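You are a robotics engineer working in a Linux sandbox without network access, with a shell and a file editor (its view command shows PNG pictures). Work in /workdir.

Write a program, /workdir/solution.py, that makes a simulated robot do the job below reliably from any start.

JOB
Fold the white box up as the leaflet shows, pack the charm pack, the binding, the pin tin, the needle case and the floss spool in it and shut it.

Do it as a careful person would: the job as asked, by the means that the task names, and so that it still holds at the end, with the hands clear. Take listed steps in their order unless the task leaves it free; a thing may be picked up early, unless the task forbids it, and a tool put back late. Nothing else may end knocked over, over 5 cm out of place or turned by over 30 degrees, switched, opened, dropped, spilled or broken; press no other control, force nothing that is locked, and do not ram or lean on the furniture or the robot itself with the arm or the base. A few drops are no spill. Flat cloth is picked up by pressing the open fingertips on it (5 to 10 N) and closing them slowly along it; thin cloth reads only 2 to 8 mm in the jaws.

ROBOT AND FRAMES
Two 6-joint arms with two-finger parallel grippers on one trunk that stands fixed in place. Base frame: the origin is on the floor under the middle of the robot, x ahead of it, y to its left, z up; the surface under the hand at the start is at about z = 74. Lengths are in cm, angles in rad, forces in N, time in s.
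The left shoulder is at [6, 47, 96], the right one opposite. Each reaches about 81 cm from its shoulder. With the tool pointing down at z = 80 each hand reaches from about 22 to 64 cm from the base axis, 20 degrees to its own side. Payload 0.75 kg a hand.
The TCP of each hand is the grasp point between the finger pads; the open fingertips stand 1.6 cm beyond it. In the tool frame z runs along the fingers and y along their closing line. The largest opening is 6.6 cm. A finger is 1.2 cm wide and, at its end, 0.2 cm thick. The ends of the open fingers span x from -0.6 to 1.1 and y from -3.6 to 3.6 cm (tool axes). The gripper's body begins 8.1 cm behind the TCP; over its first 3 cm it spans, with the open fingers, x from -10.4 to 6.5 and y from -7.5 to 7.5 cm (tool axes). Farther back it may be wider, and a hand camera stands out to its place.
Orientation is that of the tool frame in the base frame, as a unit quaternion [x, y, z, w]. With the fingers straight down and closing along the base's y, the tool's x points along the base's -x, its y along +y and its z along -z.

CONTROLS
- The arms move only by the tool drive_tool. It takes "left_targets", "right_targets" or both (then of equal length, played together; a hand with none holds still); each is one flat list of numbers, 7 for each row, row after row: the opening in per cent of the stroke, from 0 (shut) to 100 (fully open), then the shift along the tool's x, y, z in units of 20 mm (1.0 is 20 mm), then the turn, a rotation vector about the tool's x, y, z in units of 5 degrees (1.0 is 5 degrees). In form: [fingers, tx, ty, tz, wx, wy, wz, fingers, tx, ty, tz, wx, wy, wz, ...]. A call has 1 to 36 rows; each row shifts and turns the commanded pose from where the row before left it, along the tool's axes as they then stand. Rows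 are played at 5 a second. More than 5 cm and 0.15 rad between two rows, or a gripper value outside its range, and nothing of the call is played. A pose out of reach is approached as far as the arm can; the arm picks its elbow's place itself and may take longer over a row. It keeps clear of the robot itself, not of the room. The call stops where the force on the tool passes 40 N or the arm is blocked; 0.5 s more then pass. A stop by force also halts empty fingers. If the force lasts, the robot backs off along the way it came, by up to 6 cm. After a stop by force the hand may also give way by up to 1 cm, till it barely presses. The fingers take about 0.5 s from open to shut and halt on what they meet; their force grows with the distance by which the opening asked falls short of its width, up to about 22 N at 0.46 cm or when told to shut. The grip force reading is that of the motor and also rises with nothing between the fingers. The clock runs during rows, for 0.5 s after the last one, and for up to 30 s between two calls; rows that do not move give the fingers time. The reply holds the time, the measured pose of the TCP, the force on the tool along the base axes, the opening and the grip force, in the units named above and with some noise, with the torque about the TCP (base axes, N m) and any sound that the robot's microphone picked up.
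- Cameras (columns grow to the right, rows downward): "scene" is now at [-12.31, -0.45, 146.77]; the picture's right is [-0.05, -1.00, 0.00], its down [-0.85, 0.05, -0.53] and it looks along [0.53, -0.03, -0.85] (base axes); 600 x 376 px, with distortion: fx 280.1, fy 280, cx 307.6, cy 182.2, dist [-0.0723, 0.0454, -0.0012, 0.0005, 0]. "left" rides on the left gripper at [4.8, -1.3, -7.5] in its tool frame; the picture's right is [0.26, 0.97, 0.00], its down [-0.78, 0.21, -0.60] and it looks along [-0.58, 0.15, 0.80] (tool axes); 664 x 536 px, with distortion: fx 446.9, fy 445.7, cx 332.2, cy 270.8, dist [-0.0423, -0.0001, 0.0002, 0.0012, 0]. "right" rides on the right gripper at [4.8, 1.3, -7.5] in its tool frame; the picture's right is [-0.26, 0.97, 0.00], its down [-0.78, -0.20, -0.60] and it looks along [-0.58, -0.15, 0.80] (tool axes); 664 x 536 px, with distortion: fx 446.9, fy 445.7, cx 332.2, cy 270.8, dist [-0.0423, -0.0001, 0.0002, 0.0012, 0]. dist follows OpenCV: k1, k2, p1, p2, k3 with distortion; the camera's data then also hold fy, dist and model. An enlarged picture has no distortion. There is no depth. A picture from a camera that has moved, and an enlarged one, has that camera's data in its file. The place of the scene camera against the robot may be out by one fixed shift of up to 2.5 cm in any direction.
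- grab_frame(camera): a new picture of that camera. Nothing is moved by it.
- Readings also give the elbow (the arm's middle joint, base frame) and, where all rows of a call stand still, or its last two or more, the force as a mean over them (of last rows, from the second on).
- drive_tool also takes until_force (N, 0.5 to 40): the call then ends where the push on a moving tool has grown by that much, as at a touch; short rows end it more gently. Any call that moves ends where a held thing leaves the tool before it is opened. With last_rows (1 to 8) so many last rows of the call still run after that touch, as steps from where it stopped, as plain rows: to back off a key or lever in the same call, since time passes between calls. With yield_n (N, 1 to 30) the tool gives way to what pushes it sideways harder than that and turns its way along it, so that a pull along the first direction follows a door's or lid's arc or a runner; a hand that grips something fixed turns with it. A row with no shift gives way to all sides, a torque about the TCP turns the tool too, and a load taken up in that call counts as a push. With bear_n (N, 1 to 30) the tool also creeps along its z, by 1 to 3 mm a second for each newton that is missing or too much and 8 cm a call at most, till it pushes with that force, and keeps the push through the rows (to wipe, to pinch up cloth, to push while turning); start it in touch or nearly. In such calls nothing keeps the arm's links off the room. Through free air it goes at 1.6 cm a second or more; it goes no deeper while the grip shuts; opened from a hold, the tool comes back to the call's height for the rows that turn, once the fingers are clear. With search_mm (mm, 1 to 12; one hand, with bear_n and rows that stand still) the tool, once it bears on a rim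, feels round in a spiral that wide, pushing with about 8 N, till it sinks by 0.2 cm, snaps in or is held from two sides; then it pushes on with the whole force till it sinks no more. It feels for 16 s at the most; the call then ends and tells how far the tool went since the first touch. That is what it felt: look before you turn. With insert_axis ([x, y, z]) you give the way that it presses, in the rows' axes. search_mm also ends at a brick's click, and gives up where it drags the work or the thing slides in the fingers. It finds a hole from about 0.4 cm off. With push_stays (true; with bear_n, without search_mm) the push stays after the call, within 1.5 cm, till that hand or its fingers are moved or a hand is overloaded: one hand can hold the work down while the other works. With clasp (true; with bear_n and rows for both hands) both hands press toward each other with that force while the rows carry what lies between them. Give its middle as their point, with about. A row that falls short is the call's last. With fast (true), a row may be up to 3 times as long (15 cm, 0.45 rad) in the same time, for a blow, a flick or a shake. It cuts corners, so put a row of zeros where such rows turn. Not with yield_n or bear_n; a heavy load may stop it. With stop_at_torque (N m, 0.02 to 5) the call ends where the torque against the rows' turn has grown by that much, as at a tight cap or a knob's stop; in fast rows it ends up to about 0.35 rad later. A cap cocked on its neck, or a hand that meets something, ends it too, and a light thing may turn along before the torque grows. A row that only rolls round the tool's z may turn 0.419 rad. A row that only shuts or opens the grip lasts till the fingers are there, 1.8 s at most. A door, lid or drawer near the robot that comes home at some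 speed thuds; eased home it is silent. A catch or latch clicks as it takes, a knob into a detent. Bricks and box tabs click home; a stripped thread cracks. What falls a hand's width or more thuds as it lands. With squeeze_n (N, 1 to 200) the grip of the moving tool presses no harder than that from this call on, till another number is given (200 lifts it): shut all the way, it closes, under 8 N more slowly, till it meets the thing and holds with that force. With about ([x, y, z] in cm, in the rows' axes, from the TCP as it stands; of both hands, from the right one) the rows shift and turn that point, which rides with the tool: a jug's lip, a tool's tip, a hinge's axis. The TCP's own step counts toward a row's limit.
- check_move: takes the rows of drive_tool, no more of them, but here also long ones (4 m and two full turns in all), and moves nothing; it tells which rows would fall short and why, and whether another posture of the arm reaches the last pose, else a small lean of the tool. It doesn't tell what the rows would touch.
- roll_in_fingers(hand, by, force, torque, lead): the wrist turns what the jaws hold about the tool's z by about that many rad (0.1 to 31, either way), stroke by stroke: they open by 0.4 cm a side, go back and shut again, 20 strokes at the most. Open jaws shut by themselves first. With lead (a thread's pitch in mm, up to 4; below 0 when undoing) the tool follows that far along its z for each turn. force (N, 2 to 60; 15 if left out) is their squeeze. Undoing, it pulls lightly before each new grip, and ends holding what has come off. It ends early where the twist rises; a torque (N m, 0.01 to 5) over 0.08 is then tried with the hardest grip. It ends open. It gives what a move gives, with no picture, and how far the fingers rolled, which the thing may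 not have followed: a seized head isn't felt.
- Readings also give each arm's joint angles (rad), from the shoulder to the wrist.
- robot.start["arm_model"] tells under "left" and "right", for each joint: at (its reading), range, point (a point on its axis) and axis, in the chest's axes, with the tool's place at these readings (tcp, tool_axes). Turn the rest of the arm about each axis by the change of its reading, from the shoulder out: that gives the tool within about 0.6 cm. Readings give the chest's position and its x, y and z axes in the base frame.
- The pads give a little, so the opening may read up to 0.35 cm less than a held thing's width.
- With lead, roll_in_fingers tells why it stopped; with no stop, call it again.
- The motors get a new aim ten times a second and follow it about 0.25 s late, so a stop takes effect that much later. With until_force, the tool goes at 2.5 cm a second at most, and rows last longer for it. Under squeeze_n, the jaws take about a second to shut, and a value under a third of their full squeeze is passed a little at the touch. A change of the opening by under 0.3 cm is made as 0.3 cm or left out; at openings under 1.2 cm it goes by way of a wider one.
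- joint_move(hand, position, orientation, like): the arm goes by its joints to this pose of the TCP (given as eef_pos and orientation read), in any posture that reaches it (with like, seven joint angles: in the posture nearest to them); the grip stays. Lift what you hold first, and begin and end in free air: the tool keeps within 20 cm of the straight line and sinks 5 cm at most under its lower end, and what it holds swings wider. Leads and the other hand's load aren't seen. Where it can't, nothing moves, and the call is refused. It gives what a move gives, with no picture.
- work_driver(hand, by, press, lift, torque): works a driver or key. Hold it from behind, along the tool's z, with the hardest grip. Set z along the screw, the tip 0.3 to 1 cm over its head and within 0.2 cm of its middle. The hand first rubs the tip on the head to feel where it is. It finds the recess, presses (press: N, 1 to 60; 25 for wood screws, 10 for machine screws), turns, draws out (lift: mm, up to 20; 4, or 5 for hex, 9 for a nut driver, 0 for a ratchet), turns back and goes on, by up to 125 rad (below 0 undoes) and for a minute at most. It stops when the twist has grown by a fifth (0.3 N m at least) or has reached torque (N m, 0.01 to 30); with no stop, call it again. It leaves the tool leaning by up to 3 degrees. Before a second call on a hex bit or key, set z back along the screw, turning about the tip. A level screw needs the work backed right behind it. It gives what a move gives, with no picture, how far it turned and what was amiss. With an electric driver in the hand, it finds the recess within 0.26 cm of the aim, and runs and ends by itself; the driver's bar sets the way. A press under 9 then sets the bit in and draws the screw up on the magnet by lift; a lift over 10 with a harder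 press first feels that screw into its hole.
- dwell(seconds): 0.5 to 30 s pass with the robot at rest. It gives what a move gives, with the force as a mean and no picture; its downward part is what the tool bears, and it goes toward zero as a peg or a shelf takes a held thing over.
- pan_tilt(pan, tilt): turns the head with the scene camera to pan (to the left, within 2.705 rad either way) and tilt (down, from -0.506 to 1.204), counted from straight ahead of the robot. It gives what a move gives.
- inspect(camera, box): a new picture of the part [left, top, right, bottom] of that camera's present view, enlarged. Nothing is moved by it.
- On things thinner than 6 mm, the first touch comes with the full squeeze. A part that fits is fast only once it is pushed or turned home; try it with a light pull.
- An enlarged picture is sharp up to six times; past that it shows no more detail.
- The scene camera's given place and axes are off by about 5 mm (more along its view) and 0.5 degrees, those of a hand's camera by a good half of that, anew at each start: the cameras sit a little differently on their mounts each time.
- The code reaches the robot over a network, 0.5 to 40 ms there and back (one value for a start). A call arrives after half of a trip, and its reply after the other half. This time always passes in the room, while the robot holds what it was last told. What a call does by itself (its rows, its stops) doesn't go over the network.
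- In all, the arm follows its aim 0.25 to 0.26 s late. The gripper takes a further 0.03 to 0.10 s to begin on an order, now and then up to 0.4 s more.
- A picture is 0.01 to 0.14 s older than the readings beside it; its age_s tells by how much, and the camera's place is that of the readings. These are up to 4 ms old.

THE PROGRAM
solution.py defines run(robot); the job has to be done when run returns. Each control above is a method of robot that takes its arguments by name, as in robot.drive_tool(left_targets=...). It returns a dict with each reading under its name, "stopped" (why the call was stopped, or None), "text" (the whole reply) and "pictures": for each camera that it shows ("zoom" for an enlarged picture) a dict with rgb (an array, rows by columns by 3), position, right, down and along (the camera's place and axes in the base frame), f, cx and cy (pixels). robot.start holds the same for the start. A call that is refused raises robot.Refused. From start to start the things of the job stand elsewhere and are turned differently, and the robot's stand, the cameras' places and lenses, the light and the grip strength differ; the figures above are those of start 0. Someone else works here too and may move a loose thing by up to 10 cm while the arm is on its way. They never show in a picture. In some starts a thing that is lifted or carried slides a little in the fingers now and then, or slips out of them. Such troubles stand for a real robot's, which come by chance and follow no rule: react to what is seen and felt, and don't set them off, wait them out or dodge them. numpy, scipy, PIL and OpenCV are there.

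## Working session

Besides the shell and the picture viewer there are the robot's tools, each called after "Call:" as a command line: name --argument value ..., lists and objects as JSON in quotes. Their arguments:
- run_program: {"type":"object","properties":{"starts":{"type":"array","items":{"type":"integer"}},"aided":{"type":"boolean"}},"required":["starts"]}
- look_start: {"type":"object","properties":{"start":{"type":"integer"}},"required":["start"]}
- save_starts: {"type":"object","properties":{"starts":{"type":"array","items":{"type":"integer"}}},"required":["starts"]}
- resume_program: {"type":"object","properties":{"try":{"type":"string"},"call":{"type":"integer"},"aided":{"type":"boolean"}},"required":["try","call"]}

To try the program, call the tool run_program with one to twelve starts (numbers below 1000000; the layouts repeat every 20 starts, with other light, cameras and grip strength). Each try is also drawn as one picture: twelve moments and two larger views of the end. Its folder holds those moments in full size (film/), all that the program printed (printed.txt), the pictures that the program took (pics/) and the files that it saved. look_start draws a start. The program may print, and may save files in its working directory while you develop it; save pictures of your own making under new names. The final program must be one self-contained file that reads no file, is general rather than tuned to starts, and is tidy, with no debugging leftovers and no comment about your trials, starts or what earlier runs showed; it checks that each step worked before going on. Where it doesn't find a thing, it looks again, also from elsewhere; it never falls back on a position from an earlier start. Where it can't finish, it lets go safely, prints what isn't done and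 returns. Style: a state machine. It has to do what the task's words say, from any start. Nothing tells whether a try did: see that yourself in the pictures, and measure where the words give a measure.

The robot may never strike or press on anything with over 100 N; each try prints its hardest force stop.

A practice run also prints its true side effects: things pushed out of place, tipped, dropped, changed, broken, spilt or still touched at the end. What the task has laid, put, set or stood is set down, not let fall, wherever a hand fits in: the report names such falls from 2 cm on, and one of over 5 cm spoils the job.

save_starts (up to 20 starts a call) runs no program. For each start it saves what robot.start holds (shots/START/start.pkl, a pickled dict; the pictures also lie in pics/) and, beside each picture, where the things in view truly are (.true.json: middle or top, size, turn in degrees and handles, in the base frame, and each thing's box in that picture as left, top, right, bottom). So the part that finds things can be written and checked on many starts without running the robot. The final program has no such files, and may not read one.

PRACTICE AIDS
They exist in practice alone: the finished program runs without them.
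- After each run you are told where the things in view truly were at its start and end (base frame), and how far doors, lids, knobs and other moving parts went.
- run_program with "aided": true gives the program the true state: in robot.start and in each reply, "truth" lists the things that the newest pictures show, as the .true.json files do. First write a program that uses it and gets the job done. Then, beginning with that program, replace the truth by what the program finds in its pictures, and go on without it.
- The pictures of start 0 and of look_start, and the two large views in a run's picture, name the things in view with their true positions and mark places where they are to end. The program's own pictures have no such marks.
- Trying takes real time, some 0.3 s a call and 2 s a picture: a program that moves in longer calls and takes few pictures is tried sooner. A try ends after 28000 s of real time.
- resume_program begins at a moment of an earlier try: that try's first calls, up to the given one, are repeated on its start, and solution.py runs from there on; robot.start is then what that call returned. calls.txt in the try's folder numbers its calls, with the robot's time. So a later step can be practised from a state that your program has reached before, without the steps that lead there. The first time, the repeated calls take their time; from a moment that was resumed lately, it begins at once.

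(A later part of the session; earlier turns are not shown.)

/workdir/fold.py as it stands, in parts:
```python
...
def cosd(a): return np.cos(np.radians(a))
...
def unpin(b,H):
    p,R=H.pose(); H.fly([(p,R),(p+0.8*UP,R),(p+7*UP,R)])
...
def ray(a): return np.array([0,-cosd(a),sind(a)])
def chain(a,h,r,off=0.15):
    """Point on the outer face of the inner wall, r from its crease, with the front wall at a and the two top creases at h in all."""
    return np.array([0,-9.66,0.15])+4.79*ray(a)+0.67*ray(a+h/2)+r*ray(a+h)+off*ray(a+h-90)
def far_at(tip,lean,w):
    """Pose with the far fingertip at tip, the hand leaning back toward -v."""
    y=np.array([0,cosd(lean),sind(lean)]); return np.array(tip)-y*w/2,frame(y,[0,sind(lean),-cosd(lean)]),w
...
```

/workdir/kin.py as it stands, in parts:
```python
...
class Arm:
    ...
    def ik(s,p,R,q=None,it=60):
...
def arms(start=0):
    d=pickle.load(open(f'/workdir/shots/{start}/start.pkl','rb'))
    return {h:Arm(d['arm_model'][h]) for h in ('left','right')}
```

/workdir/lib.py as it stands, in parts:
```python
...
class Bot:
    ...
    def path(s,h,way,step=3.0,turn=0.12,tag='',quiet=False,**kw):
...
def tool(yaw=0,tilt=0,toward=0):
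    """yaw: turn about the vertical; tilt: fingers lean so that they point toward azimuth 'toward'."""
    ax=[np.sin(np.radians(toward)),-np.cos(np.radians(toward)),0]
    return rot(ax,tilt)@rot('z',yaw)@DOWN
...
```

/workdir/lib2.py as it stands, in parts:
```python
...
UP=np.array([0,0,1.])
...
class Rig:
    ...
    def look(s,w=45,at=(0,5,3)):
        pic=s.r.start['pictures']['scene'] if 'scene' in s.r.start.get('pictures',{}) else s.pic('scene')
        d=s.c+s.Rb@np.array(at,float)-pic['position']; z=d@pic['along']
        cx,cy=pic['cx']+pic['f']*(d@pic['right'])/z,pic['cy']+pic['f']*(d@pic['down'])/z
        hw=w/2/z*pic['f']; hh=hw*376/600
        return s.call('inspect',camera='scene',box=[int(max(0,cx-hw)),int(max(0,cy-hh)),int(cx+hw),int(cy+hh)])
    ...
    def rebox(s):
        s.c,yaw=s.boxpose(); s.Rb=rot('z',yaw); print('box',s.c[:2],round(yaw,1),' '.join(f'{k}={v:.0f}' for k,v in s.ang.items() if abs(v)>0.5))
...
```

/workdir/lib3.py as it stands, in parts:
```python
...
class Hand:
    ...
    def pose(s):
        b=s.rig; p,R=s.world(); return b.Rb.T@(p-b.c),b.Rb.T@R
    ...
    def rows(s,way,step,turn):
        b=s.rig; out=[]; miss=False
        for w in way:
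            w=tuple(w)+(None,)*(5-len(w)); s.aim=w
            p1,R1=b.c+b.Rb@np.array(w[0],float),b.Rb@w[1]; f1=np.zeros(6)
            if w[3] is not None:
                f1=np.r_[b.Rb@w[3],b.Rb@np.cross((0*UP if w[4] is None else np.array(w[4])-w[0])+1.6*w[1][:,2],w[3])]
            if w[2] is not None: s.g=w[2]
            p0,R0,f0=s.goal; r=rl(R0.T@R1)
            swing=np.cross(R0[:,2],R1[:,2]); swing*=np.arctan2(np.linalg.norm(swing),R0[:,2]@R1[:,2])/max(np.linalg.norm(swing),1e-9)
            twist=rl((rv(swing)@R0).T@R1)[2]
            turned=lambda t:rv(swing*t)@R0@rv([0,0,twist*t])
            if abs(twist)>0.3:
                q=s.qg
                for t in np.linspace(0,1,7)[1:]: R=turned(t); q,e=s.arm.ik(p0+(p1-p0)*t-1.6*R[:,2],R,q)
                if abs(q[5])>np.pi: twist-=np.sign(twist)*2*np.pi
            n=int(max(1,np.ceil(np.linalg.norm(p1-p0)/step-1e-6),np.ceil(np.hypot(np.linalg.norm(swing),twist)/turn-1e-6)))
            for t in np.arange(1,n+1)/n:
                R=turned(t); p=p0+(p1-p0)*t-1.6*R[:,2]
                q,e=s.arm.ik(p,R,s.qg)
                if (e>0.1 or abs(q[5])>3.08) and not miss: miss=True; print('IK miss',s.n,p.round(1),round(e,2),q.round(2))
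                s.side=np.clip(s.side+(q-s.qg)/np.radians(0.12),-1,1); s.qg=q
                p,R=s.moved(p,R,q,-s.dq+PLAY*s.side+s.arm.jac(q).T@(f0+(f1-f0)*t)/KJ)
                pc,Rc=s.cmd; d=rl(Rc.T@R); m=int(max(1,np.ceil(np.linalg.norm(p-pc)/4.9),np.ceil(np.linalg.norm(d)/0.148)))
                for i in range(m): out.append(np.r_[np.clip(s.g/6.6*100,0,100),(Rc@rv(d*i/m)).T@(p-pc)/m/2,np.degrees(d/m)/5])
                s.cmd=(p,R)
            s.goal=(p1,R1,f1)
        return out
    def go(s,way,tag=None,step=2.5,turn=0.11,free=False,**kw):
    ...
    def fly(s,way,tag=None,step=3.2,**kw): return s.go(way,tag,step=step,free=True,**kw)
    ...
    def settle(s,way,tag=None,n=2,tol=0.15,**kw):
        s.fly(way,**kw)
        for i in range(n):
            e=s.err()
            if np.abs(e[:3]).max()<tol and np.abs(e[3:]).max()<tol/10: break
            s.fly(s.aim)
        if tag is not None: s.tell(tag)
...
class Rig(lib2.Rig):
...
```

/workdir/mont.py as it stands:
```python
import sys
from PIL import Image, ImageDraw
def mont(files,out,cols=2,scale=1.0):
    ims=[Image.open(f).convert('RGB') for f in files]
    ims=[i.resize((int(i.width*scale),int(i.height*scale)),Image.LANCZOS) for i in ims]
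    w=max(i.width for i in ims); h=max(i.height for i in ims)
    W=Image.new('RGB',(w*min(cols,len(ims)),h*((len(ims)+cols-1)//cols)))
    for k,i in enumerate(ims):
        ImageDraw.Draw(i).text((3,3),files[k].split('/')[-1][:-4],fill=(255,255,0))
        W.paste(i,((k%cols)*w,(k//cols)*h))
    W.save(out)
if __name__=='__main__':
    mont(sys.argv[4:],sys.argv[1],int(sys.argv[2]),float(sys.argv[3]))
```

```bash
cd /workdir; ls v | tail -30; ls runs/038_start0 runs/038_start0/pics; cat runs/038_start0/printed.txt | tail -32; cat kin.py flat.py t2.py vis.py
```

```text
a.png
all0.png
all1.png
b.png
c.png
f0.png
f3.png
f6.png
runs/038_start0:
calls.txt
film
film.png
pics
printed.txt
solution.py

runs/038_start0/pics:
190_zoom.json
190_zoom.png
192_scene.json
192_scene.png
193_zoom.json
193_zoom.png
258_scene.json
258_scene.png
259_zoom.json
259_zoom.png
267_scene.json
267_scene.png
268_zoom.json
268_zoom.png
271_scene.json
271_scene.png
272_zoom.json
272_zoom.png
282_scene.json
282_scene.png
283_zoom.json
283_zoom.png
285_scene.json
285_scene.png
286_zoom.json
286_zoom.png
[175] press l p=[4.7 2.4 0.7] e=[-0.47 -0.07 -0.15] [-1.   1.4  2.2] F=[ 9 -3 30] w=3.0 g=3.9 | box[-1.1  0.4  0.1] yaw-0 tilt0 RF=-37 Rs=151 RB=-37
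[176] press l p=[4.6 2.4 0.7] e=[-0.52 -0.06 -0.19] [-1.   1.4  2.1] F=[ 8 -3 27] w=3.04 g=5.2 | box[-1.2  0.4  0.1] yaw-0 tilt0 RF=-44 Rs=153 RB=-45
[177] press l p=[4.6 2.4 0.5] e=[-0.53 -0.06 -0.23] [-0.9  1.6  2.2] F=[ 7 -2 27] w=3.04 g=4.5 | box[-1.2  0.4  0.1] yaw-0 tilt0 RF=-55 Rs=156 RB=-56
[178] held l p=[4.4 2.4 0.3] e=[-0.69 -0.06 -0.43] [-0.7  1.7  2.1] F=[ 6 -1 26] w=3.04 g=4.8 | box[-1.2  0.4  0.1] yaw-0 tilt0 RF=-76 Rs=162 RB=-76
   STOP stopped in row 5 (left hand): the force on the tool passed its limit at 47 N (the readings
[179] back l p=[4.3 2.4 0.8] e=[-0.71 -0.11  0.71] [-2.4 10.6  4.9] F=[-1  0  3] w=2.87 g=0.5 | box[-1.2  0.4  0.1] yaw-0 tilt0 RF=-52 Rs=150 RB=-52
   d 4.67 trim 10 drift [-1.56 -0.01  0.06] box [36.1 20.5] -3.7 Iw=9 RF=-42 LF=-18 Rs=96 Ls=89 RB=-42 LB=-19
MARK 182
[192] ear l p=[-6.8 -5.4  3.3] e=[ 0.13 -0.03  0.05] [ 0.3 -0.2 -0.3] F=[-2  8  1] w=0.2 g=22.2 | Wt=2 Fw=-2 RF=-42 LF=148 Rs=96 RB=-42
box [36.  20.5] -3.5 Iw=9 Wt=1 Fw=-1 RF=-42 LF=86 Rs=96 Ls=89 RB=-42 LB=-19
[206] ear l p=[ 6.9 -5.2  2.8] e=[-0.03  0.18 -0.31] [0.5 0.2 0.4] F=[-9  6  0] w=0.2 g=21.8 | box[0.3 0.  0.3] yaw-0 tilt1 Wt=3 Fw=-4 RF=147 LF=86 Rs=88 Bw=1
box [36.3 20.5] -3.8 Iw=9 Wt=2 RF=86 LF=86 Rs=88 Ls=88 RB=-42 LB=-19
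box [36.3 20.4] -3.7 Iw=9 Wt=1 RF=86 LF=86 Rs=88 Ls=88 RB=-42 LB=-19
MARK 218
[221] under r p=[  0.3 -16.4   2.2] e=[ 0.31 -0.18  0.15] [-0.5  0.3 -0.4] F=[-2 -8  1] w=6.6 g=0.0 | Iw=11 Wt=1 Fw=1 RF=86 Bw=0
[222] lift r p=[  0.5 -12.5   8.3] e=[ 0.53 -0.42 -0.24] [-0.6  0.2 -0.7] F=[ -7 -14   2] w=6.6 g=0.1 | Iw=24 Wt=10 Fw=35
[223] lift r p=[ 0.8 -4.6  9.1] e=[ 0.81 -0.24  0.24] [-0.5 -0.4 -0.9] F=[ -7 -15   4] w=6.6 g=0.0 | Iw=28 Wt=18 Fw=91 RF=90 LF=90
[225] off r p=[  1.1 -18.7  12.6] e=[ 0.33 -0.11 -0.46] [-0.4  0.5 -0.5] F=[ 8 10 -3] w=6.6 g=0.1 | Iw=12 Wt=7 Fw=50 RF=86
[229] drag l p=[-2.  -3.1 -0.1] e=[-0.02 -0.11 -0.04] [ 0.5 -0.1 -1.1] F=[-5  3 20] w=6.6 g=0.1 | box[-2.  -8.4  0.1] yaw-2 tilt0 Wt=7 Fw=46
box [33.8 12.1] -5.6 Iw=12 Wt=7 Fw=46 RF=85 LF=90 Rs=88 Ls=88 RB=-42 LB=-19
MARK 231
[234] up r p=[  0.2 -13.6   6.9] e=[ 0.17 -0.13 -0.05] [-0.1  0.2  0.1] F=[-5 -8  4] w=6.6 g=0.0 | Iw=13 Wt=9 Fw=77 RF=88 LF=88
[235] roll r p=[  0.3 -11.2   5.9] e=[ 0.29 -0.13  0.03] [-0.   0.1 -0.1] F=[ -4 -11   4] w=6.57 g=0.0 | Iw=20 Wt=15 Fw=90 RF=90 LF=90
[236] roll r p=[ 0.4 -8.9  4.8] e=[0.37 0.   0.25] [-0.  -0.1 -0.2] F=[ -4 -12   5] w=4.88 g=0.1 | Iw=26 Wt=54
[237] roll r p=[ 0.4 -7.9  3.8] e=[0.41 0.07 0.45] [ 0.3 -0.5 -0.3] F=[ -4 -11   6] w=3.8 g=0.1 | Iw=25 Wt=82 Rs=89 Ls=89
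   STOP stopped in row 6 (right hand): the held thing left the tool; the commanded pose is now the
[238] roll r p=[ 0.6 -8.4  2.6] e=[0.58 0.1  0.66] [-0.2 -1.  -0.3] F=[ 1 -1  4] w=2.24 g=8.4 | Iw=50 Wt=98 Rs=90 Ls=90
[239] roll r p=[ 0.6 -8.7  2.6] e=[0.6  0.66 1.22] [ 1.9 -0.8 -0.4] F=[ 7 13  5] w=1.75 g=22.0 | Iw=62 Wt=97 Fw=89
[240] squeeze r p=[ 0.6 -8.7  2.6] e=[0.59 0.65 1.23] [ 1.9 -0.8 -0.4] F=[ 6 11  3] w=1.72 g=22.1 | 
[243] off r p=[ 0.6 -8.6  9.2] e=[ 0.01  0.06 -0.39] [-0.2 -0.  -0.1] F=[ 0  1 -4] w=3.07 g=0.1 | Iw=32 Wt=55 Fw=52 RF=87 LF=87
box [33.8 12.2] -5.6 Iw=32 Wt=55 Fw=52 RF=87 LF=87 Rs=90 Ls=90 RB=-42 LB=-19
MARK 245
import numpy as np, pickle
from scipy.spatial.transform import Rotation as Rot
IDX=[0,1,3,4,5,6]
def rv(a,t):
    K=np.array([[0,-a[2],a[1]],[a[2],0,-a[0]],[-a[1],a[0],0]]); return np.eye(3)+np.sin(t)*K+(1-np.cos(t))*K@K
class Arm:
    def __init__(s,m,chest=(0,0,96)):
        s.q0=np.array(m['at'])[IDX]; s.pt=np.array(m['point'])[IDX]+chest; s.ax=np.array(m['axis'])[IDX]; s.ax/=np.linalg.norm(s.ax,axis=1)[:,None]
        s.rng=np.array(m['range'])[IDX]; s.roll=s.rng[5].copy(); s.rng[5]=[-9,9]; s.tcp=np.array(m['tcp'])+chest; s.R=Rot.from_matrix(np.array(m['tool_axes']).T).as_matrix()
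    def fk(s,q,full=False):
        R=np.eye(3); t=np.zeros(3); pts=[];axs=[]
        for i in range(6):
            pts.append(R@s.pt[i]+t); axs.append(R@s.ax[i])
            Q=rv(s.ax[i],q[i]-s.q0[i]); t=t+R@(s.pt[i]-Q@s.pt[i]); R=R@Q
        p=R@s.tcp+t
        if full: return p,R@s.R,np.array(pts),np.array(axs)
        return p,R@s.R
    def jac(s,q):
        p,R,pts,axs=s.fk(q,True); return np.vstack([np.cross(axs,p-pts).T,axs.T])
    def ik(s,p,R,q=None,it=60):
        q=(s.q0 if q is None else q).copy()
        for _ in range(it):
            p0,R0=s.fk(q); e=np.r_[p-p0,20*Rot.from_matrix(R@R0.T).as_rotvec()]
            if np.linalg.norm(e)<1e-3: break
            J=s.jac(q); J[3:]*=20
            d=np.linalg.solve(J.T@J+0.5*np.eye(6),J.T@e); d*=min(1,0.3/np.abs(d).max())
            q=np.clip(q+d,s.rng[:,0],s.rng[:,1])
        return q,np.linalg.norm(e)
def arms(start=0):
    d=pickle.load(open(f'/workdir/shots/{start}/start.pkl','rb'))
    return {h:Arm(d['arm_model'][h]) for h in ('left','right')}
from vis import *
from scipy.spatial.transform import Rotation as Rot
from scipy.ndimage import map_coordinates, gaussian_filter
# half outline (u>0), counter-clockwise chains; card lies to the left of the direction of travel
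HALF=[[(0,-19.6),(3.2,-19.6),(3.35,-19.88),(6.55,-19.88),(6.7,-19.6),(8.55,-19.6),(8.9,-14.5)],
      [(9.45,-15.2),(12.7,-15.2),(13.75,-13.2),(13.75,-9.3)],[(13.95,-9.3),(13.95,9.3)],[(13.75,9.3),(13.75,12.85),(12.7,14.78),(9.45,14.78)],
      [(8.75,15.1),(10.1,15.7),(11.1,16.9),(12.65,19.4),(12.65,30.35),(8.75,31.9)],[(8.15,32.6),(7.0,36.5),(0,36.5)],
      [(3.2,-9.18),(3.2,-8.7),(6.85,-8.7),(6.85,-9.18),(3.2,-9.18)]]
def samples(half=HALF,step=0.5):
    P=[];N=[];I=[];k=0
    for ch in half:
        for a,b in zip(ch[:-1],ch[1:]):
            a=np.array(a);b=np.array(b);L=np.linalg.norm(b-a);d=(b-a)/L
            if L>1:
                for t in np.linspace(0.3,L-0.3,max(2,int(L/step))):
                    for s in (1,-1):
                        P.append((a+d*t)*[s,1]);N.append(np.array([d[1],-d[0]])*[s,1]);I.append((k,t/L,s))
            k+=1
    P=np.c_[P,np.full(len(P),0.3)];N=np.c_[N,np.zeros(len(N))]
    return P,N,np.array(I)
def moved(pic,x):
    R=Rot.from_rotvec(x[3:6]).as_matrix(); q=dict(pic); q['position']=pic['position']+x[:3]
    for k in ('right','down','along'): q[k]=R@pic[k]
    return q
def feature(rgb):
    f=rgb.astype(np.float32); return gaussian_filter(f[...,2],0.7)
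def search(pic,F,P,N,rad):
    q=proj(pic,P); T=np.cross(N,[0,0,1]); t=proj(pic,P+0.05*T)-q; t/=np.linalg.norm(t,axis=1)[:,None]
    n=np.c_[t[:,1],-t[:,0]]; n*=np.sign(((proj(pic,P+0.05*N)-q)*n).sum(1))[:,None]
    H,W=F.shape; z=(P-pic['position'])@pic['along']
    ok=(q[:,0]>4)&(q[:,0]<W-5)&(q[:,1]>4)&(q[:,1]<H-5)&(z>3)
    d=(P-pic['position']); ok&=z>0.6*np.linalg.norm(d,axis=1)
    s=np.arange(-rad-3,rad+3.01,0.5)
    v=0
    for o in (-1.5,0,1.5):
        pts=q[:,None]+s[None,:,None]*n[:,None]+o*t[:,None]
        v=v+map_coordinates(F,[pts[...,1],pts[...,0]],order=1,mode='nearest')/3
    g=(v[:,4:-8]-v[:,8:-4])
    far=v[:,12:]; ins=v[:,:-12]
    lev=np.percentile(F,90)
    g=np.where((ins>0.6*lev),g,0)
    j=np.clip(g.argmax(1),1,g.shape[1]-2); r=np.arange(len(j))
    a,b,c=g[r,j-1],g[r,j],g[r,j+1]
    off=s[6:-6][j]+0.5*np.clip(0.5*(a-c)/np.minimum(a-2*b+c,-1e-6),-1,1)
    pf=q+(off+9)[:,None]*n
    ok&=(b>0.06*lev)&(map_coordinates(F,[pf[:,1],pf[:,0]],order=1,mode='nearest')>0.3*lev)
    return q+off[:,None]*n,n,ok
def fit(pic,P,N,x0=None,rads=(40,30,20,12,6,4,3,3)):
    F=feature(pic['rgb']); x=np.zeros(6) if x0 is None else x0.copy()
    for rad in rads:
        m,n,ok=search(moved(pic,x),F,P,N,rad)
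        if ok.sum()<10: return x,0,9,(m,n,ok)
        f=lambda x:((proj(moved(pic,x),P[ok])-m[ok])*n[ok]).sum(1)
        for it in range(6):
            r=f(x); J=np.array([(f(x+1e-4*e)-r)/1e-4 for e in np.eye(6)]).T
            w=1/(1+(r/(0.2*rad))**2)**2
            L=np.diag(np.r_[[1/1.0]*3,[1/0.06]*3]**2)*(0.15*rad)**2
            x=x-np.linalg.solve(J.T@(J*w[:,None])+L,J.T@(w*r)+L@x)
    r=f(x); inl=np.abs(r)<1.5
    return x,inl.sum(),np.sqrt(np.mean(r[inl]**2)),(m,n,ok)
def draw(pic,P):
    im=pic['rgb'].copy()
    z=(P-pic['position'])@pic['along']; d=np.linalg.norm(P-pic['position'],axis=1)
    for x,y in proj(pic,P[z>0.6*d]): cv2.circle(im,(int(round(x)),int(round(y))),1,(255,0,0),-1)
    return im
def boxpose(s):
    T={}
    for c in ['scene','left','right']:
        for t in json.load(open(f'/workdir/shots/{s%20}/pics/000_{c}.true.json'))['things']: T[t['name'].replace('white box','').strip()]=t
    M={'':(0,0),'left side':(-11.55,0),'front wall':(0,-12.07),'inner wall':(0,-17.5),'back wall':(0,12.07),'left back ear':(-11.55,12.02),'left front ear':(-11.55,-12.23),'right side':(11.55,0),'wall top':(0,-14.8)}
    A=np.array([M[k] for k in M if k in T]);B=np.array([T[k]['centre'][:2] for k in M if k in T])
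    a=A-A.mean(0);b=B-B.mean(0); th=np.arctan2((a[:,0]*b[:,1]-a[:,1]*b[:,0]).sum(),(a*b).sum())
    R=Rot.from_rotvec([0,0,th]).as_matrix(); return np.r_[B.mean(0)-R[:2,:2]@A.mean(0),74.0],R
from flat import *
from kin import *
import pickle
from scipy.optimize import least_squares
np.set_printoptions(precision=2,suppress=True,linewidth=150)
fits=pickle.load(open('fits4.pkl','rb'))
P0,N0,I=samples()
def campose(pic): return pic['position'],Rot.from_matrix(np.array([pic['right'],pic['down'],pic['along']]).T).as_matrix()
def setpose(pic,p,R):
    q=dict(pic); q['position']=p; q['right'],q['down'],q['along']=R.T; return q
for s in (0,3,6):
    c,Rb=boxpose(s); P=P0@Rb.T+c;N=N0@Rb.T; A=arms(s)
    for h in ('left','right'):
        D=[]
        for f,(x,n,rms,r) in fits.items():
            if f'start{s}/' in f and f.endswith(h+'.png') and n>60 and rms<0.52 and '037' not in f:
                pic=load(f); m,nn,ok=search(moved(pic,x),feature(pic['rgb']),P,N,3)
                q=np.array(r[h+'_joint angles'])[IDX]; p=np.array(r[h+'_eef_pos']); R=Rot.from_quat(r[h+'_orientation']).as_matrix()
                pf,Rf,pts,axs=A[h].fk(q,True)
                tau=np.array([axs[i]@sum(np.cross(pp-pts[i],[0,0,-mm]) for pp,mm,k in [((pts[1]+pts[2])/2,.8,1),((pts[2]+pts[4])/2,.9,2),((pts[4]+pf)/2,.9,5)] if k>=i) for i in range(6)])/30
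                D.append((pic,x,m[ok],nn[ok],P[ok],q,p,R,tau,f))
        def pred(z,d):
            pic,x,m,nn,PP,q,p,R,tau,f=d
            p0,R0=A[h].fk(q); p1,R1=A[h].fk(q+z[:6]+z[12:18]*tau)
            dR=R1@R0.T; pt=p+p1-p0; Rt=dR@R
            cp,cR=campose(pic); lp=R.T@(cp-p)+z[6:9]; lR=Rot.from_rotvec(z[9:12]).as_matrix()@R.T@cR
            return setpose(pic,pt+Rt@lp,Rt@lR),pt
        sig=np.r_[[0.04]*6,[0.25]*3,[0.005]*3,1e-5,.02,.02,.02,.02,1e-5]
        def res(z):
            return np.concatenate([((proj(pred(z,d)[0],d[4])-d[2])*d[3]).sum(1)/10 for d in D]+[z/sig])
        o=least_squares(res,np.zeros(18),x_scale=sig); z=o.x
        print(s,h,'dq',np.degrees(z[:6]),'mount',z[6:9],np.degrees(z[9:12]),'flex',np.degrees(z[13:17]))
        E=[]
        for d in D:
            pp,pt=pred(z,d); mv=moved(d[0],d[1]); a,Ra=campose(pp); b,Rb2=campose(mv)
            e=b+Rb2@Ra.T@(pt-a)-pt; E.append(np.r_[e,np.degrees(Rot.from_matrix(Rb2@Ra.T).as_rotvec())])
        E=np.array(E); print('   rms',np.sqrt((E**2).mean(0)),'max',np.abs(E).max(0), 'px',np.sqrt(np.mean(res(z)[:-18]**2))*10)
import json, numpy as np, cv2
from PIL import Image
def load(f):
    d=json.load(open(f.replace('.png','.json')))
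    for k in ('position','right','down','along','dist'):
        if k in d: d[k]=np.array(d[k],float)
    d['rgb']=np.array(Image.open(f).convert('RGB')); return d
def proj(pic,P):
    d=np.asarray(P,float)-pic['position']; z=d@pic['along']
    x,y=d@pic['right']/z,d@pic['down']/z
    if 'dist' in pic:
        k1,k2,p1,p2,k3=pic['dist']; r2=x*x+y*y; k=1+k1*r2+k2*r2*r2+k3*r2**3
        x,y=x*k+2*p1*x*y+p2*(r2+2*x*x), y*k+p1*(r2+2*y*y)+2*p2*x*y
    return np.stack([pic['cx']+pic['f']*x,pic['cy']+pic.get('fy',pic['f'])*y],-1)
```

View /workdir/start0/pics/000_scene.png

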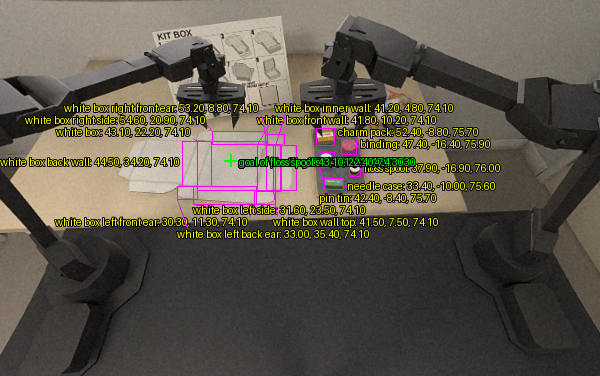

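```bash
cd /workdir; python3 mont.py v/a.png 2 1.0 runs/038_start0/pics/272_zoom.png runs/038_start0/pics/283_zoom.png runs/038_start0/pics/286_zoom.png runs/038_start0/pics/268_zoom.png; sed -n 228,260p runs/038_start0/calls.txt | cut -c1-200
```

```text
228 430.3 s drive_tool
229 431.1 s drive_tool
230 431.1 s grab_frame
231 431.1 s inspect
232 432.4 s drive_tool
233 433.3 s drive_tool
234 435.4 s drive_tool
235 437.0 s drive_tool
236 439.0 s drive_tool
237 440.3 s drive_tool
238 443.3 s drive_tool
239 445.0 s drive_tool
240 446.6 s drive_tool
241 446.6 s grab_frame
242 446.6 s inspect
243 448.8 s drive_tool
244 448.8 s grab_frame
245 448.8 s inspect
```

View /workdir/v/a.png

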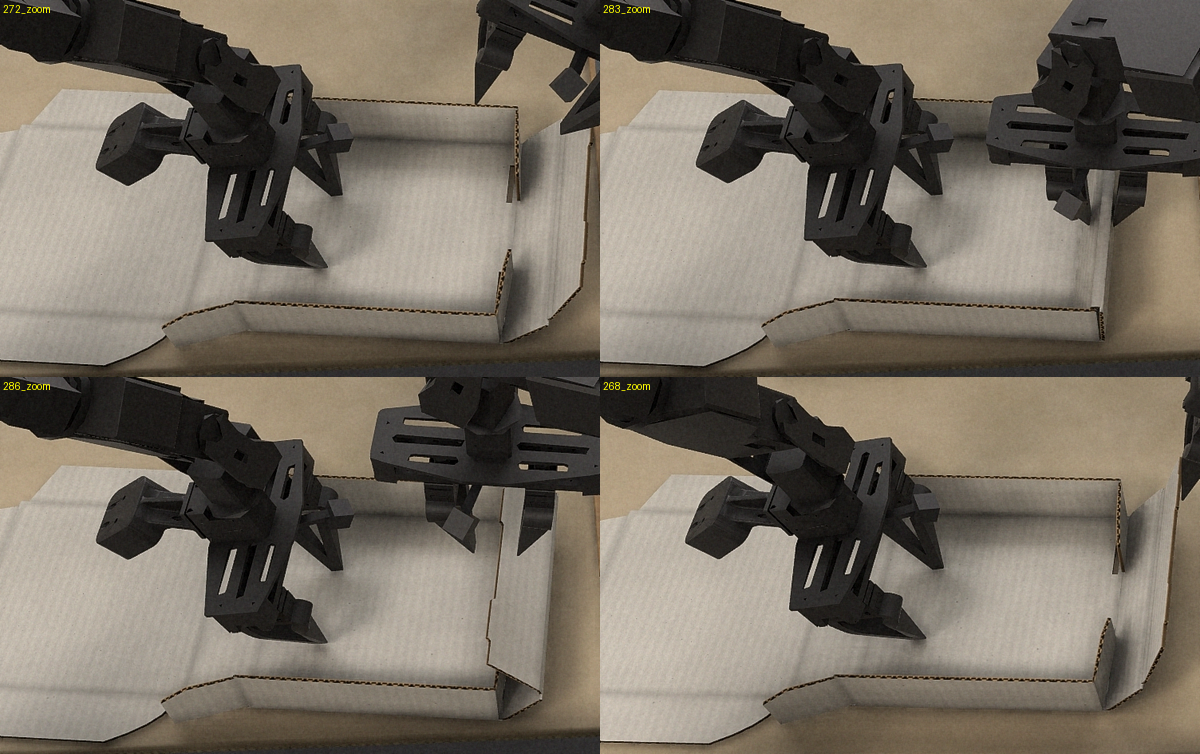

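```bash
cd /workdir; cat > t.py <<'E'
from kin import *
from lib import tool
A=arms(0)
np.set_printoptions(precision=2,suppress=True)
print(A['right'].rng)
for x,y in ((34,2.9),(34,1),(31,2.9),(31,1),(29,2.9),(29,0)):
  for z in (4,2.6,0.6):
    print(x,y,z,*A['right'].ik(np.array([x,y,74+z+1.6]),tool(0)))
E
python3 t.py
```

```text
[[-3.05  3.05]
 [-1.82  1.22]
 [ 0.03  3.11]
 [-3.05  3.05]
 [-1.83  2.2 ]
 [-9.    9.  ]]
34 2.9 4 [1.06 0.99 0.85 0.   1.3  1.06] 0.000434513408132761
34 2.9 2.6 [1.06 1.01 0.86 0.   1.27 1.06] 0.0006192240714872582
34 2.9 0.6 [1.06 1.04 0.87 0.   1.24 1.06] 1.824081960793141e-05
34 1 4 [1.04 0.91 1.01 0.   1.23 1.04] 0.00011295140913546526
34 1 2.6 [1.04 0.93 1.01 0.   1.2  1.04] 0.00017074204156119116
34 1 0.6 [1.04 0.97 1.02 0.   1.16 1.04] 0.000303441793107344
31 2.9 4 [1.11 0.92 0.99 0.   1.24 1.1 ] 0.00013713763237268578
31 2.9 2.6 [1.11 0.94 0.99 0.   1.21 1.1 ] 0.00020525693484184113
31 2.9 0.6 [1.11 0.98 1.   0.   1.17 1.1 ] 0.00036095285696102845
31 1 4 [1.09 0.85 1.12 0.   1.17 1.09] 4.41176010777702e-05
31 1 2.6 [1.09 0.88 1.12 0.   1.14 1.09] 7.899578512579222e-05
31 1 0.6 [1.09 0.91 1.13 0.   1.1  1.09] 0.00020672303867008666
29 2.9 4 [1.14 0.88 1.06 0.   1.2  1.14] 7.744369307453862e-05
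29 2.9 2.6 [1.14 0.91 1.06 0.   1.17 1.14] 0.00011832664049112598
29 2.9 0.6 [1.14 0.94 1.07 0.   1.13 1.14] 0.00024767411114375335
29 0 4 [1.12 0.79 1.24 0.   1.11 1.11] 3.5455084049138816e-05
29 0 2.6 [1.12 0.81 1.25 0.   1.08 1.11] 7.282185765002583e-05
29 0 0.6 [1.12 0.85 1.25 0.   1.04 1.11] 0.00017775059819497894
```

```bash
cd /workdir; python3 - <<'E'
s=open('lib3.py').read()
s=s.replace("""            if w[3] is not None:
                f1=""","""            if w[3] is not None and len(w[3])==6:
                f1=np.r_[b.Rb@w[3][:3],b.Rb@(w[3][3:]+np.cross(1.6*w[1][:,2],w[3][:3]))]
            elif w[3] is not None:
                f1=""")
open('lib3.py','w').write(s)
E
cat >> fold.py <<'E'
def wrench(p,*loads):
    return np.r_[sum(np.array(f,float) for f,at in loads),sum(np.cross(np.array(at)-p,f) for f,at in loads)]
def roll_in(b,H,a0,h0,r=4.1,u=-4.9,K=1.8):
    def P(a,h,w=6.6,back=0,load=1,shut=None):
        tip=chain(a,h,r,0.15+back)-V*0.25*np.clip((170-a-h)/60,0,1)+u*U
        l=np.interp(h,[90,165],[28,0]); top=chain(a,0,-0.7,0.15)+u*U
        f=K*(11.5+0.35*(h/2-11.5))/r*load; near=0
        if h>=90:
            w=min(6.6,(tip[1]+9.83+np.interp(h,[90,120],[2.0,0]))/cosd(l)); near=np.interp(h,[90,120,150,180],[4,10,15,18])
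        p,R,w=far_at(tip,l,w)
        g=w-0.4*np.interp(h,[100,180],[0,1]) if shut is None else shut
        return p,R,g,wrench(p,(f*ray(a+h+90),tip),(near*V,top))
    p,R,w,_=P(a0,h0,3,1.5)
    H.fly((p+[0,-3,3],R,w),squeeze_n=200); H.settle((p,R,w))
    H.go([P(a0+(65-a0)*t,h0+(max(h0,50)-h0)*t,3+3.6*t,load=t) for t in np.linspace(0,1,8)],'up')
    for hs in (range(55,76,5),range(80,101,5),range(105,121,5),range(125,136,5),range(140,151,5),range(155,166,5),range(170,181,5)):
        H.go([P(np.interp(h,[50,90,120,140],[65,75,86,90]),h) for h in hs],'roll')
    for i in range(3): H.go([P(90,180,shut=0)]*10,'squeeze')
    b.look()
    p,R=H.pose(); H.fly([(p,R,3)]*3+[(p+7*UP,R,3)],'off')
E
cat > solution.py <<'E'
import sys; sys.path.insert(0,'/workdir')
from fold import *
def run(robot):
    b=Rig(robot,resume=231); L,R=b.L,b.R; b.look(); b.rebox()
    L.go((L.pose()[0],L.pose()[1],None,-8*UP),'pin')
    roll_in(b,R,b.ang['Fw'],b.ang['Wt']+b.ang['Iw']); b.look(); b.rebox()
    print('MARK',b.n)
E
```

```text
(no output)
```

Call:
resume_program --try "038_start0" --call 231 --aided true

```text
start 0: the program ran to its end; ended at 457 s after 23 calls; force stops 1, the hardest at 47 N; side effects: kit box is still touched; picture: runs/039_start0/film.png
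truly, at the start (base frame, cm): white box middle [43.1, 22.2, 74.1], turned -6.0 degrees; charm pack middle [52.4, -8.8, 75.7], turned -86.0 degrees; white box inside top [43.1, 22.4, 74.3], turned -6.0 degrees; binding middle [47.4, -16.4, 75.9], turned -90.0 degrees; pin tin middle [42.4, -8.4, 75.7], turned -90.0 degrees; needle case middle [33.4, -10.0, 75.6], turned -96.0 degrees; floss spool middle [37.9, -16.9, 76.0], turned -90.0 degrees; white box left side middle [31.6, 23.5, 74.1], turned to 0.0 degrees (shut 90.0, open 0.0); white box front wall middle [41.8, 10.2, 74.1], turned to -0.0 degrees (shut 90.0, open 0.0); white box wall top middle [41.5, 7.5, 74.1], turned to -0.0 degrees (shut 90.0, open 0.0); white box left front ear middle [30.3, 11.3, 74.1], turned to -0.0 degrees (shut 90.0, open 0.0); white box back wall middle [44.5, 34.2, 74.1], turned to -0.0 degrees (shut 90.0, open 0.0); white box right side middle [54.6, 20.9, 74.1], turned to 0.0 degrees (shut 90.0, open 0.0); white box inner wall middle [41.2, 4.8, 74.1], turned to 0.0 degrees (shut 90.0, open 0.0); white box left back ear middle [33.0, 35.4, 74.1], turned to 0.0 degrees (shut 90.0, open 0.0); white box right front ear middle [53.2, 8.8, 74.1], turned to -0.0 degrees (shut 90.0, open 0.0)
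truly, at the end (base frame, cm): white box middle [33.8, 12.1, 74.1], turned -6.0 degrees; charm pack middle [52.4, -8.8, 75.7], turned -86.0 degrees; white box inside top [33.8, 12.3, 74.3], turned -6.0 degrees; binding middle [47.4, -16.4, 75.9], turned -90.0 degrees; pin tin middle [42.4, -8.4, 75.7], turned -90.0 degrees; needle case middle [33.4, -10.0, 75.6], turned -96.0 degrees; floss spool middle [37.9, -16.9, 76.0], turned -90.0 degrees; white box left front ear middle [26.7, 3.5, 76.6], turned to 89.6 degrees (shut 90.0, open 0.0); white box back wall middle [35.0, 24.2, 74.1], turned to 0.2 degrees (shut 90.0, open 0.0); white box wall top middle [32.9, 2.8, 79.1], turned to 69.7 degrees (shut 90.0, open 0.0); white box inner wall middle [32.9, 3.2, 76.8], turned to 108.5 degrees (shut 90.0, open 0.0); white box front wall middle [32.9, 2.5, 76.6], turned to 89.8 degrees (shut 90.0, open 0.0); white box left side middle [24.7, 13.0, 76.6], turned to 90.0 degrees (shut 90.0, open 0.0); white box right side middle [42.9, 11.2, 76.6], turned to 90.0 degrees (shut 90.0, open 0.0); white box left back ear middle [25.0, 24.9, 76.5], turned to -18.7 degrees (shut 90.0, open 0.0); white box right front ear middle [39.1, 2.2, 76.6], turned to 89.6 degrees (shut 90.0, open 0.0)
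truly, parts that move: white box left side turns from 90 (shut) to 0 (open) degrees: 0 at the start, 0 to 90 on the way, 90 at the end; white box front wall turns from 90 (shut) to 0 (open) degrees: -0 at the start, -3.9 to 90.6 on the way, 89.8 at the end; white box wall top turns from 90 (shut) to 0 (open) degrees: -0 at the start, -0 to 98.1 on the way, 69.7 at the end; white box left front ear turns from 90 (shut) to 0 (open) degrees: -0 at the start, -19.7 to 148.1 on the way, 89.6 at the end; white box back wall turns from 90 (shut) to 0 (open) degrees: -0 at the start, -0.4 to 0.8 on the way, 0.2 at the end; white box right side turns from 90 (shut) to 0 (open) degrees: 0 at the start, 0 to 161.6 on the way, 90 at the end; white box inner wall turns from 90 (shut) to 0 (open) degrees: 0 at the start, 0 to 109.3 on the way, 108.5 at the end; white box left back ear turns from 90 (shut) to 0 (open) degrees: 0 at the start, -18.8 to 0 on the way, -18.7 at the end
box [33.8 12.1] -5.6 Iw=12 Ls=88 Wt=7 Rs=88 LB=-19 RF=85 Fw=46 RB=-42 LF=86
[235] pin l p=[-0.2  5.3 -0.1] e=[-0.   -0.01 -0.  ] [ 0.4 -0.3 -0.3] F=[-3 -1 27] w=6.6 g=0.0 | LF=86
[239] up r p=[ -5.8 -12.6   7.6] e=[-0.87  0.62  0.17] [1.2 0.3 0. ] F=[-3 -9  2] w=6.6 g=0.1 | Iw=14 Wt=9 RF=89 Fw=81 LF=89
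[240] roll r p=[ -5.8 -10.5   5.9] e=[-0.9   0.22 -0.26] [-0.3  0.1  1.2] F=[-1 -8  6] w=6.6 g=0.1 | Iw=27 Wt=20 RF=90 Fw=90 LF=90
[241] roll r p=[-5.8 -8.8  3.7] e=[-0.95 -0.16 -0.8 ] [-0.7  0.3  1. ] F=[ -3 -10   5] w=5.54 g=0.0 | Iw=30 Ls=88 Wt=71
[242] roll r p=[-5.9 -7.9  2.1] e=[-0.97 -0.15 -0.87] [-1. -0.  1.] F=[-2 -8  7] w=4.22 g=0.4 | Ls=90 Wt=98 Rs=90
[243] roll r p=[-5.8 -8.2  1.2] e=[-0.9  -0.23 -0.89] [-1.2  0.2  1.1] F=[-3 -7  5] w=3.63 g=1.1 | Iw=47
[244] roll r p=[-5.8 -8.4  0.9] e=[-0.87 -0.08 -0.56] [-0.8 -0.1  0.9] F=[-4 -8  6] w=2.81 g=1.3 | Iw=58
[245] roll r p=[-5.8 -8.4  1. ] e=[-0.87  0.37 -0.1 ] [0.1 0.1 0.8] F=[-4 -7  4] w=2.38 g=18.0 | Iw=63 Wt=96 Fw=89
[246] roll r p=[-5.8 -8.7  1.1] e=[-0.86  0.6   0.25] [ 0.6 -0.4  1. ] F=[-1  9 -2] w=1.82 g=21.6 | Iw=87 Wt=80
[247] squeeze r p=[-5.7 -9.   1.1] e=[-0.85  0.33  0.28] [-0.  -0.4  1.1] F=[ 1 10  1] w=1.29 g=14.5 | Iw=103 Wt=71 Fw=89
[248] squeeze r p=[-5.7 -9.2  1.1] e=[-0.83  0.11  0.26] [-0.6 -0.3  1.1] F=[-2  6  2] w=0.86 g=22.2 | Iw=109
[249] squeeze r p=[-5.7 -9.2  1.1] e=[-0.82  0.12  0.26] [-0.5 -0.3  1.1] F=[-1  5  1] w=0.82 g=22.3 | 
[252] off r p=[-5.5 -9.5  7.3] e=[ 0.18 -0.25 -0.76] [-0.9  0.  -0.2] F=[ 1  1 -5] w=3.04 g=0.0 | Iw=108 Wt=70
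box [33.8 12.1] -5.5 Iw=108 Ls=90 Wt=70 Rs=90 LB=-19 RF=90 Fw=90 RB=-42 LF=90
MARK 254
```

```bash
cd /workdir; ls runs/039_start0/pics; python3 mont.py v/a.png 2 1.0 $(ls runs/039_start0/pics/*zoom.png | tail -2); grep -il click runs/*/printed.txt
```

```text
274_zoom.json
274_zoom.png
276_scene.json
276_scene.png
277_zoom.json
277_zoom.png
294_scene.json
294_scene.png
295_zoom.json
295_zoom.png
297_scene.json
297_scene.png
298_zoom.json
298_zoom.png
```

View /workdir/runs/039_start0/film.png

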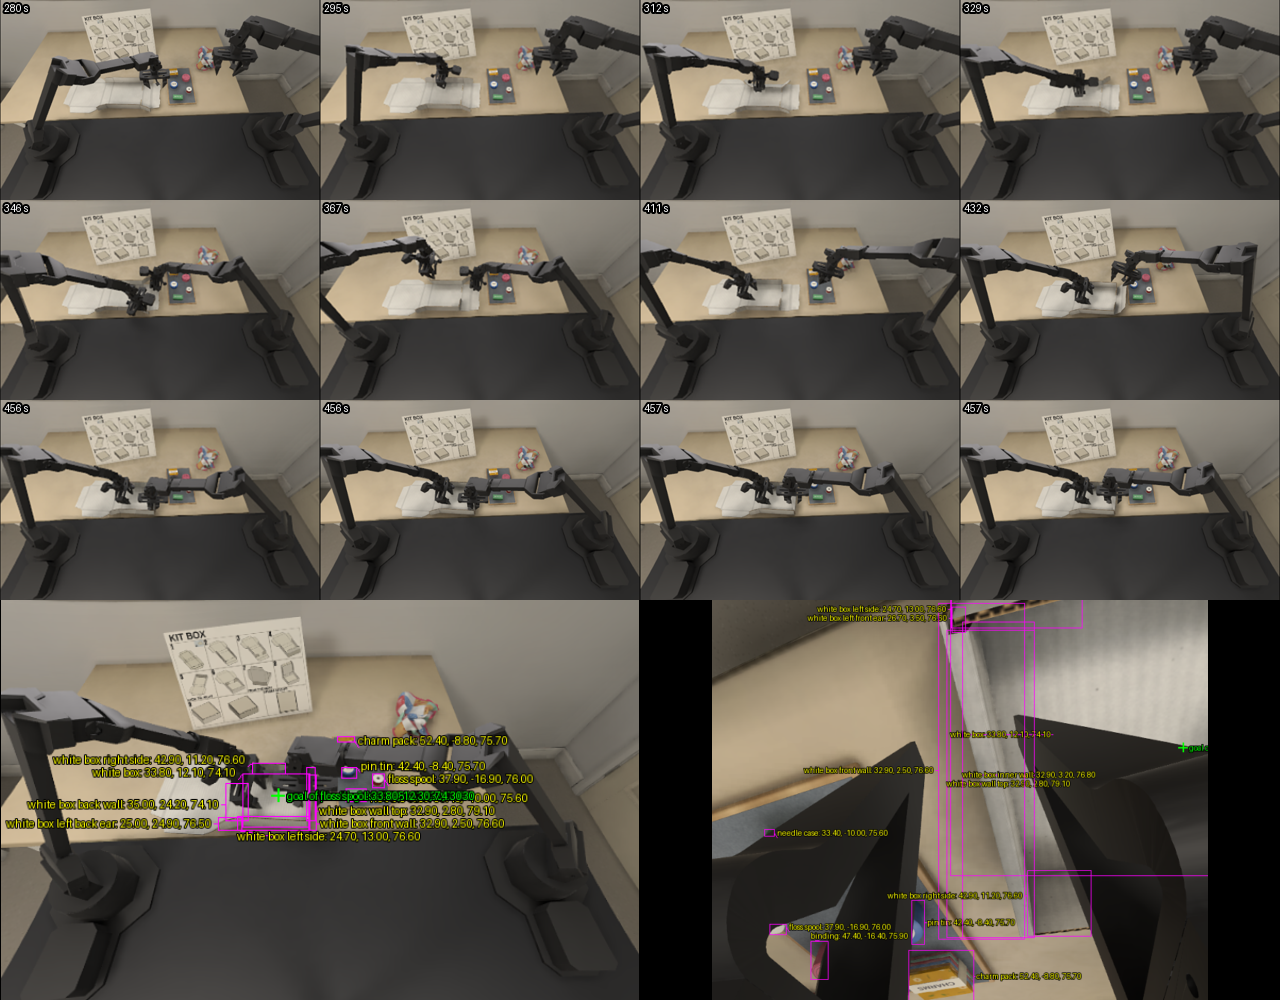

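```bash
cd /workdir; cat > solution.py <<'E'
import sys; sys.path.insert(0,'/workdir')
from fold import *
def run(robot):
    b=Rig(robot,resume=254); L,R=b.L,b.R; b.look(); b.rebox()
    R.fly(((0,-30,14),tool(0,20,90)))
    unpin(b,L); Rl=tool(90)
    L.fly(((0,-9.2,9),Rl,6.6)); L.settle(((0,-9.2,6.2),Rl),'over'); b.look()
    for z,N in ((5.3,0),(5.2,5),(5.1,10),(5.1,15),(5.05,20),(5.0,24)):
        r=L.go([((0,-9.2,z),Rl,6.6,-N*UP)]*4,'press'); print(r['text'][:60].replace('\n',' | '), [k for k in r if 'sound' in k or 'mic' in k])
    print(r['text'][-900:])
    L.fly(((0,-9.2,9),Rl),'up'); L.fly(((0,15,16),Rl)); b.look(25,(0,-8,2)); b.rebox()
    print('MARK',b.n)
E
```

```text
(no output)
```

Call:
resume_program --try "039_start0" --call 254 --aided true

```text
start 0: the program ran to its end; ended at 476 s after 19 calls; force stops 0; side effects: none; picture: runs/040_start0/film.png
truly, at the start (base frame, cm): white box middle [43.1, 22.2, 74.1], turned -6.0 degrees; charm pack middle [52.4, -8.8, 75.7], turned -86.0 degrees; white box inside top [43.1, 22.4, 74.3], turned -6.0 degrees; binding middle [47.4, -16.4, 75.9], turned -90.0 degrees; pin tin middle [42.4, -8.4, 75.7], turned -90.0 degrees; needle case middle [33.4, -10.0, 75.6], turned -96.0 degrees; floss spool middle [37.9, -16.9, 76.0], turned -90.0 degrees; white box left side middle [31.6, 23.5, 74.1], turned to 0.0 degrees (shut 90.0, open 0.0); white box front wall middle [41.8, 10.2, 74.1], turned to -0.0 degrees (shut 90.0, open 0.0); white box wall top middle [41.5, 7.5, 74.1], turned to -0.0 degrees (shut 90.0, open 0.0); white box left front ear middle [30.3, 11.3, 74.1], turned to -0.0 degrees (shut 90.0, open 0.0); white box back wall middle [44.5, 34.2, 74.1], turned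 to -0.0 degrees (shut 90.0, open 0.0); white box right side middle [54.6, 20.9, 74.1], turned to 0.0 degrees (shut 90.0, open 0.0); white box inner wall middle [41.2, 4.8, 74.1], turned to 0.0 degrees (shut 90.0, open 0.0); white box left back ear middle [33.0, 35.4, 74.1], turned to 0.0 degrees (shut 90.0, open 0.0); white box right front ear middle [53.2, 8.8, 74.1], turned to -0.0 degrees (shut 90.0, open 0.0)
truly, at the end (base frame, cm): white box middle [33.3, 13.1, 74.2], turned -6.0 degrees; charm pack middle [52.4, -8.8, 75.7], turned -86.0 degrees; white box inside top [33.3, 13.2, 74.3], turned -6.0 degrees; binding middle [47.4, -16.4, 75.9], turned -90.0 degrees; pin tin middle [42.4, -8.4, 75.7], turned -90.0 degrees; needle case middle [33.4, -10.0, 75.6], turned -96.0 degrees; floss spool middle [37.9, -16.9, 76.0], turned -90.0 degrees; white box back wall middle [34.6, 25.1, 74.2], turned to -0.0 degrees (shut 90.0, open 0.0); white box left back ear middle [24.7, 26.0, 76.5], turned to -18.7 degrees (shut 90.0, open 0.0); white box right back ear middle [45.4, 23.1, 76.5], turned to -41.9 degrees (shut 90.0, open 0.0); white box lid middle [35.9, 36.5, 74.1], turned to 0.0 degrees (shut 90.0, open 0.0); kit box parts board middle [43.4, -12.4, 74.4], turned -90.0 degrees; white box right lid wing middle [46.5, 35.7, 74.2], turned to 0.1 degrees (shut 90.0, open 0.0); white box right side middle [42.4, 12.0, 76.6], turned to 90.0 degrees (shut 90.0, open 0.0); white box left lid wing middle [25.5, 38.0, 74.2], turned to 0.2 degrees (shut 90.0, open 0.0); white box left side middle [24.2, 14.1, 76.6], turned to 90.0 degrees (shut 90.0, open 0.0)
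truly, parts that move: white box left side turns from 90 (shut) to 0 (open) degrees: 0 at the start, 0 to 90 on the way, 90 at the end; white box front wall turns from 90 (shut) to 0 (open) degrees: -0 at the start, -0 to 90.5 on the way, 89.7 at the end; white box wall top turns from 90 (shut) to 0 (open) degrees: -0 at the start, -0 to 98.1 on the way, 70.2 at the end; white box left front ear turns from 90 (shut) to 0 (open) degrees: -0 at the start, -0 to 90.1 on the way, 89.6 at the end; white box back wall turns from 90 (shut) to 0 (open) degrees: -0 at the start, -0.3 to 0.2 on the way, -0 at the end; white box right side turns from 90 (shut) to 0 (open) degrees: 0 at the start, 0 to 90 on the way, 90 at the end; white box inner wall turns from 90 (shut) to 0 (open) degrees: 0 at the start, 0 to 109.3 on the way, 107.3 at the end; white box left back ear turns from 90 (shut) to 0 (open) degrees: 0 at the start, -18.7 to 0 on the way, -18.7 at the end
 -5.5 LF=90 Wt=70 Iw=108 Fw=90 Ls=90 Rs=90 LB=-19 RB=-42 RF=90
[261] over l p=[ 0.1 -9.2  6.1] e=[ 0.06  0.04 -0.05] [ 0.2 -0.1  0. ] F=[1 0 2] w=6.6 g=0.0 | box[-0.3  0.5  0.1] yaw-0 tilt0 RF=90
[264] press l p=[ 0.  -9.2  5.3] e=[0.03 0.02 0.03] [-0.1 -0.2  0. ] F=[1 0 3] w=6.6 g=0.1 | box[-0.3  0.5  0.1] yaw-0 tilt0 
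t: 465.8 | left_eef_pos: [32.91, 2.88, 81.41] | left_orientation []
[265] press l p=[-0.2 -9.   4.8] e=[-0.22  0.2  -0.43] [0.3 0.4 0.2] F=[ 1 -2  5] w=6.6 g=0.1 | box[-0.3  0.5  0.1] yaw-0 tilt0 
t: 467.1 | left_eef_pos: [32.7, 3.07, 80.85] | left_orientation: []
[266] press l p=[-0.2 -9.   4.7] e=[-0.21  0.22 -0.36] [0.3 0.4 0. ] F=[-4  5 11] w=6.6 g=0.0 | box[-0.3  0.5  0.1] yaw-0 tilt0 
t: 468.4 | left_eef_pos: [32.71, 3.09, 80.82] | left_orientation []
[267] press l p=[-0.2 -9.   4.7] e=[-0.2   0.22 -0.38] [0.3 0.4 0. ] F=[-1  1 15] w=6.6 g=0.0 | box[-0.3  0.5  0.1] yaw-0 tilt0 
t: 469.7 | left_eef_pos: [32.72, 3.09, 80.8] | left_orientation: []
[268] press l p=[-0.2 -9.   4.7] e=[-0.16  0.21 -0.35] [ 0.4  0.3 -0.1] F=[-3  4 19] w=6.57 g=0.1 | box[-0.3  0.5  0.2] yaw-0 tilt0 
t: 471.0 | left_eef_pos: [32.75, 3.07, 80.78] | left_orientation []
[269] press l p=[-0.2 -9.   4.7] e=[-0.15  0.2  -0.32] [ 0.5  0.2 -0.1] F=[-3  3 25] w=6.57 g=0.1 | box[-0.3  0.5  0.2] yaw-0 tilt0 
t: 472.3 | left_eef_pos: [32.76, 3.06, 80.76] | left_orientation []
76]
left_orientation: [-0.669, 0.743, -0.004, -0.023]
left_contact_force: [-2.3, 3.0, 24.7]
left_mean force: [-0.54, 0.37, 24.94]
left_moment: [-0.01, -0.8, 0.03]
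left_gripper_width: 6.57
left_finger_force: 0.1
left_joint angles: [1.007, 0.73, 0.0, 1.316, 0.051, 1.08, 2.449]
left_elbow: [19.1, 26.39, 114.4]
right_eef_pos: [30.27, -18.35, 90.61]
right_orientation: [0.062, 0.978, 0.198, -0.014]
right_contact_force: [2.0, 3.5, -0.2]
right_mean force: [3.09, 3.13, -1.06]
right_moment: [-0.04, 0.04, -0.04]
right_gripper_width: 3.04
right_finger_force: 0.0
right_joint angles: [0.709, 0.04, 0.0, 2.121, 0.445, 0.766, 0.543]
right_elbow: [11.42, -42.29, 125.7]
left joints allow a turn about the tool's z of: [5.411, -0.524]
chest position: [-0.02, 0.01, 95.99]
chest axes: [[1.0, 0.0, 0.0003], [0.0, 1.0, 0.0], [-0.0003, 0.0, 1.0]]
head pan, tilt: [-0.054, 1.012]
stops so far: 4, the hardest at 47 N
[270] up l p=[-0.2 -9.3  8.6] e=[-0.19 -0.12 -0.36] [ 0.   0.4 -0.1] F=[-1  0 -4] w=6.6 g=0.0 | box[-0.6  0.9  0.2] yaw-1 tilt0 
box [33.3 13.1] -6.6 LF=90 Wt=70 Iw=107 Fw=90 Ls=90 Rs=90 LB=-19 RB=-42 RF=90
MARK 273
```

```bash
cd /workdir; python3 mont.py v/a.png 2 1.0 $(ls runs/040_start0/pics/*zoom.png | tail -3)
```

```text
(no output)
```

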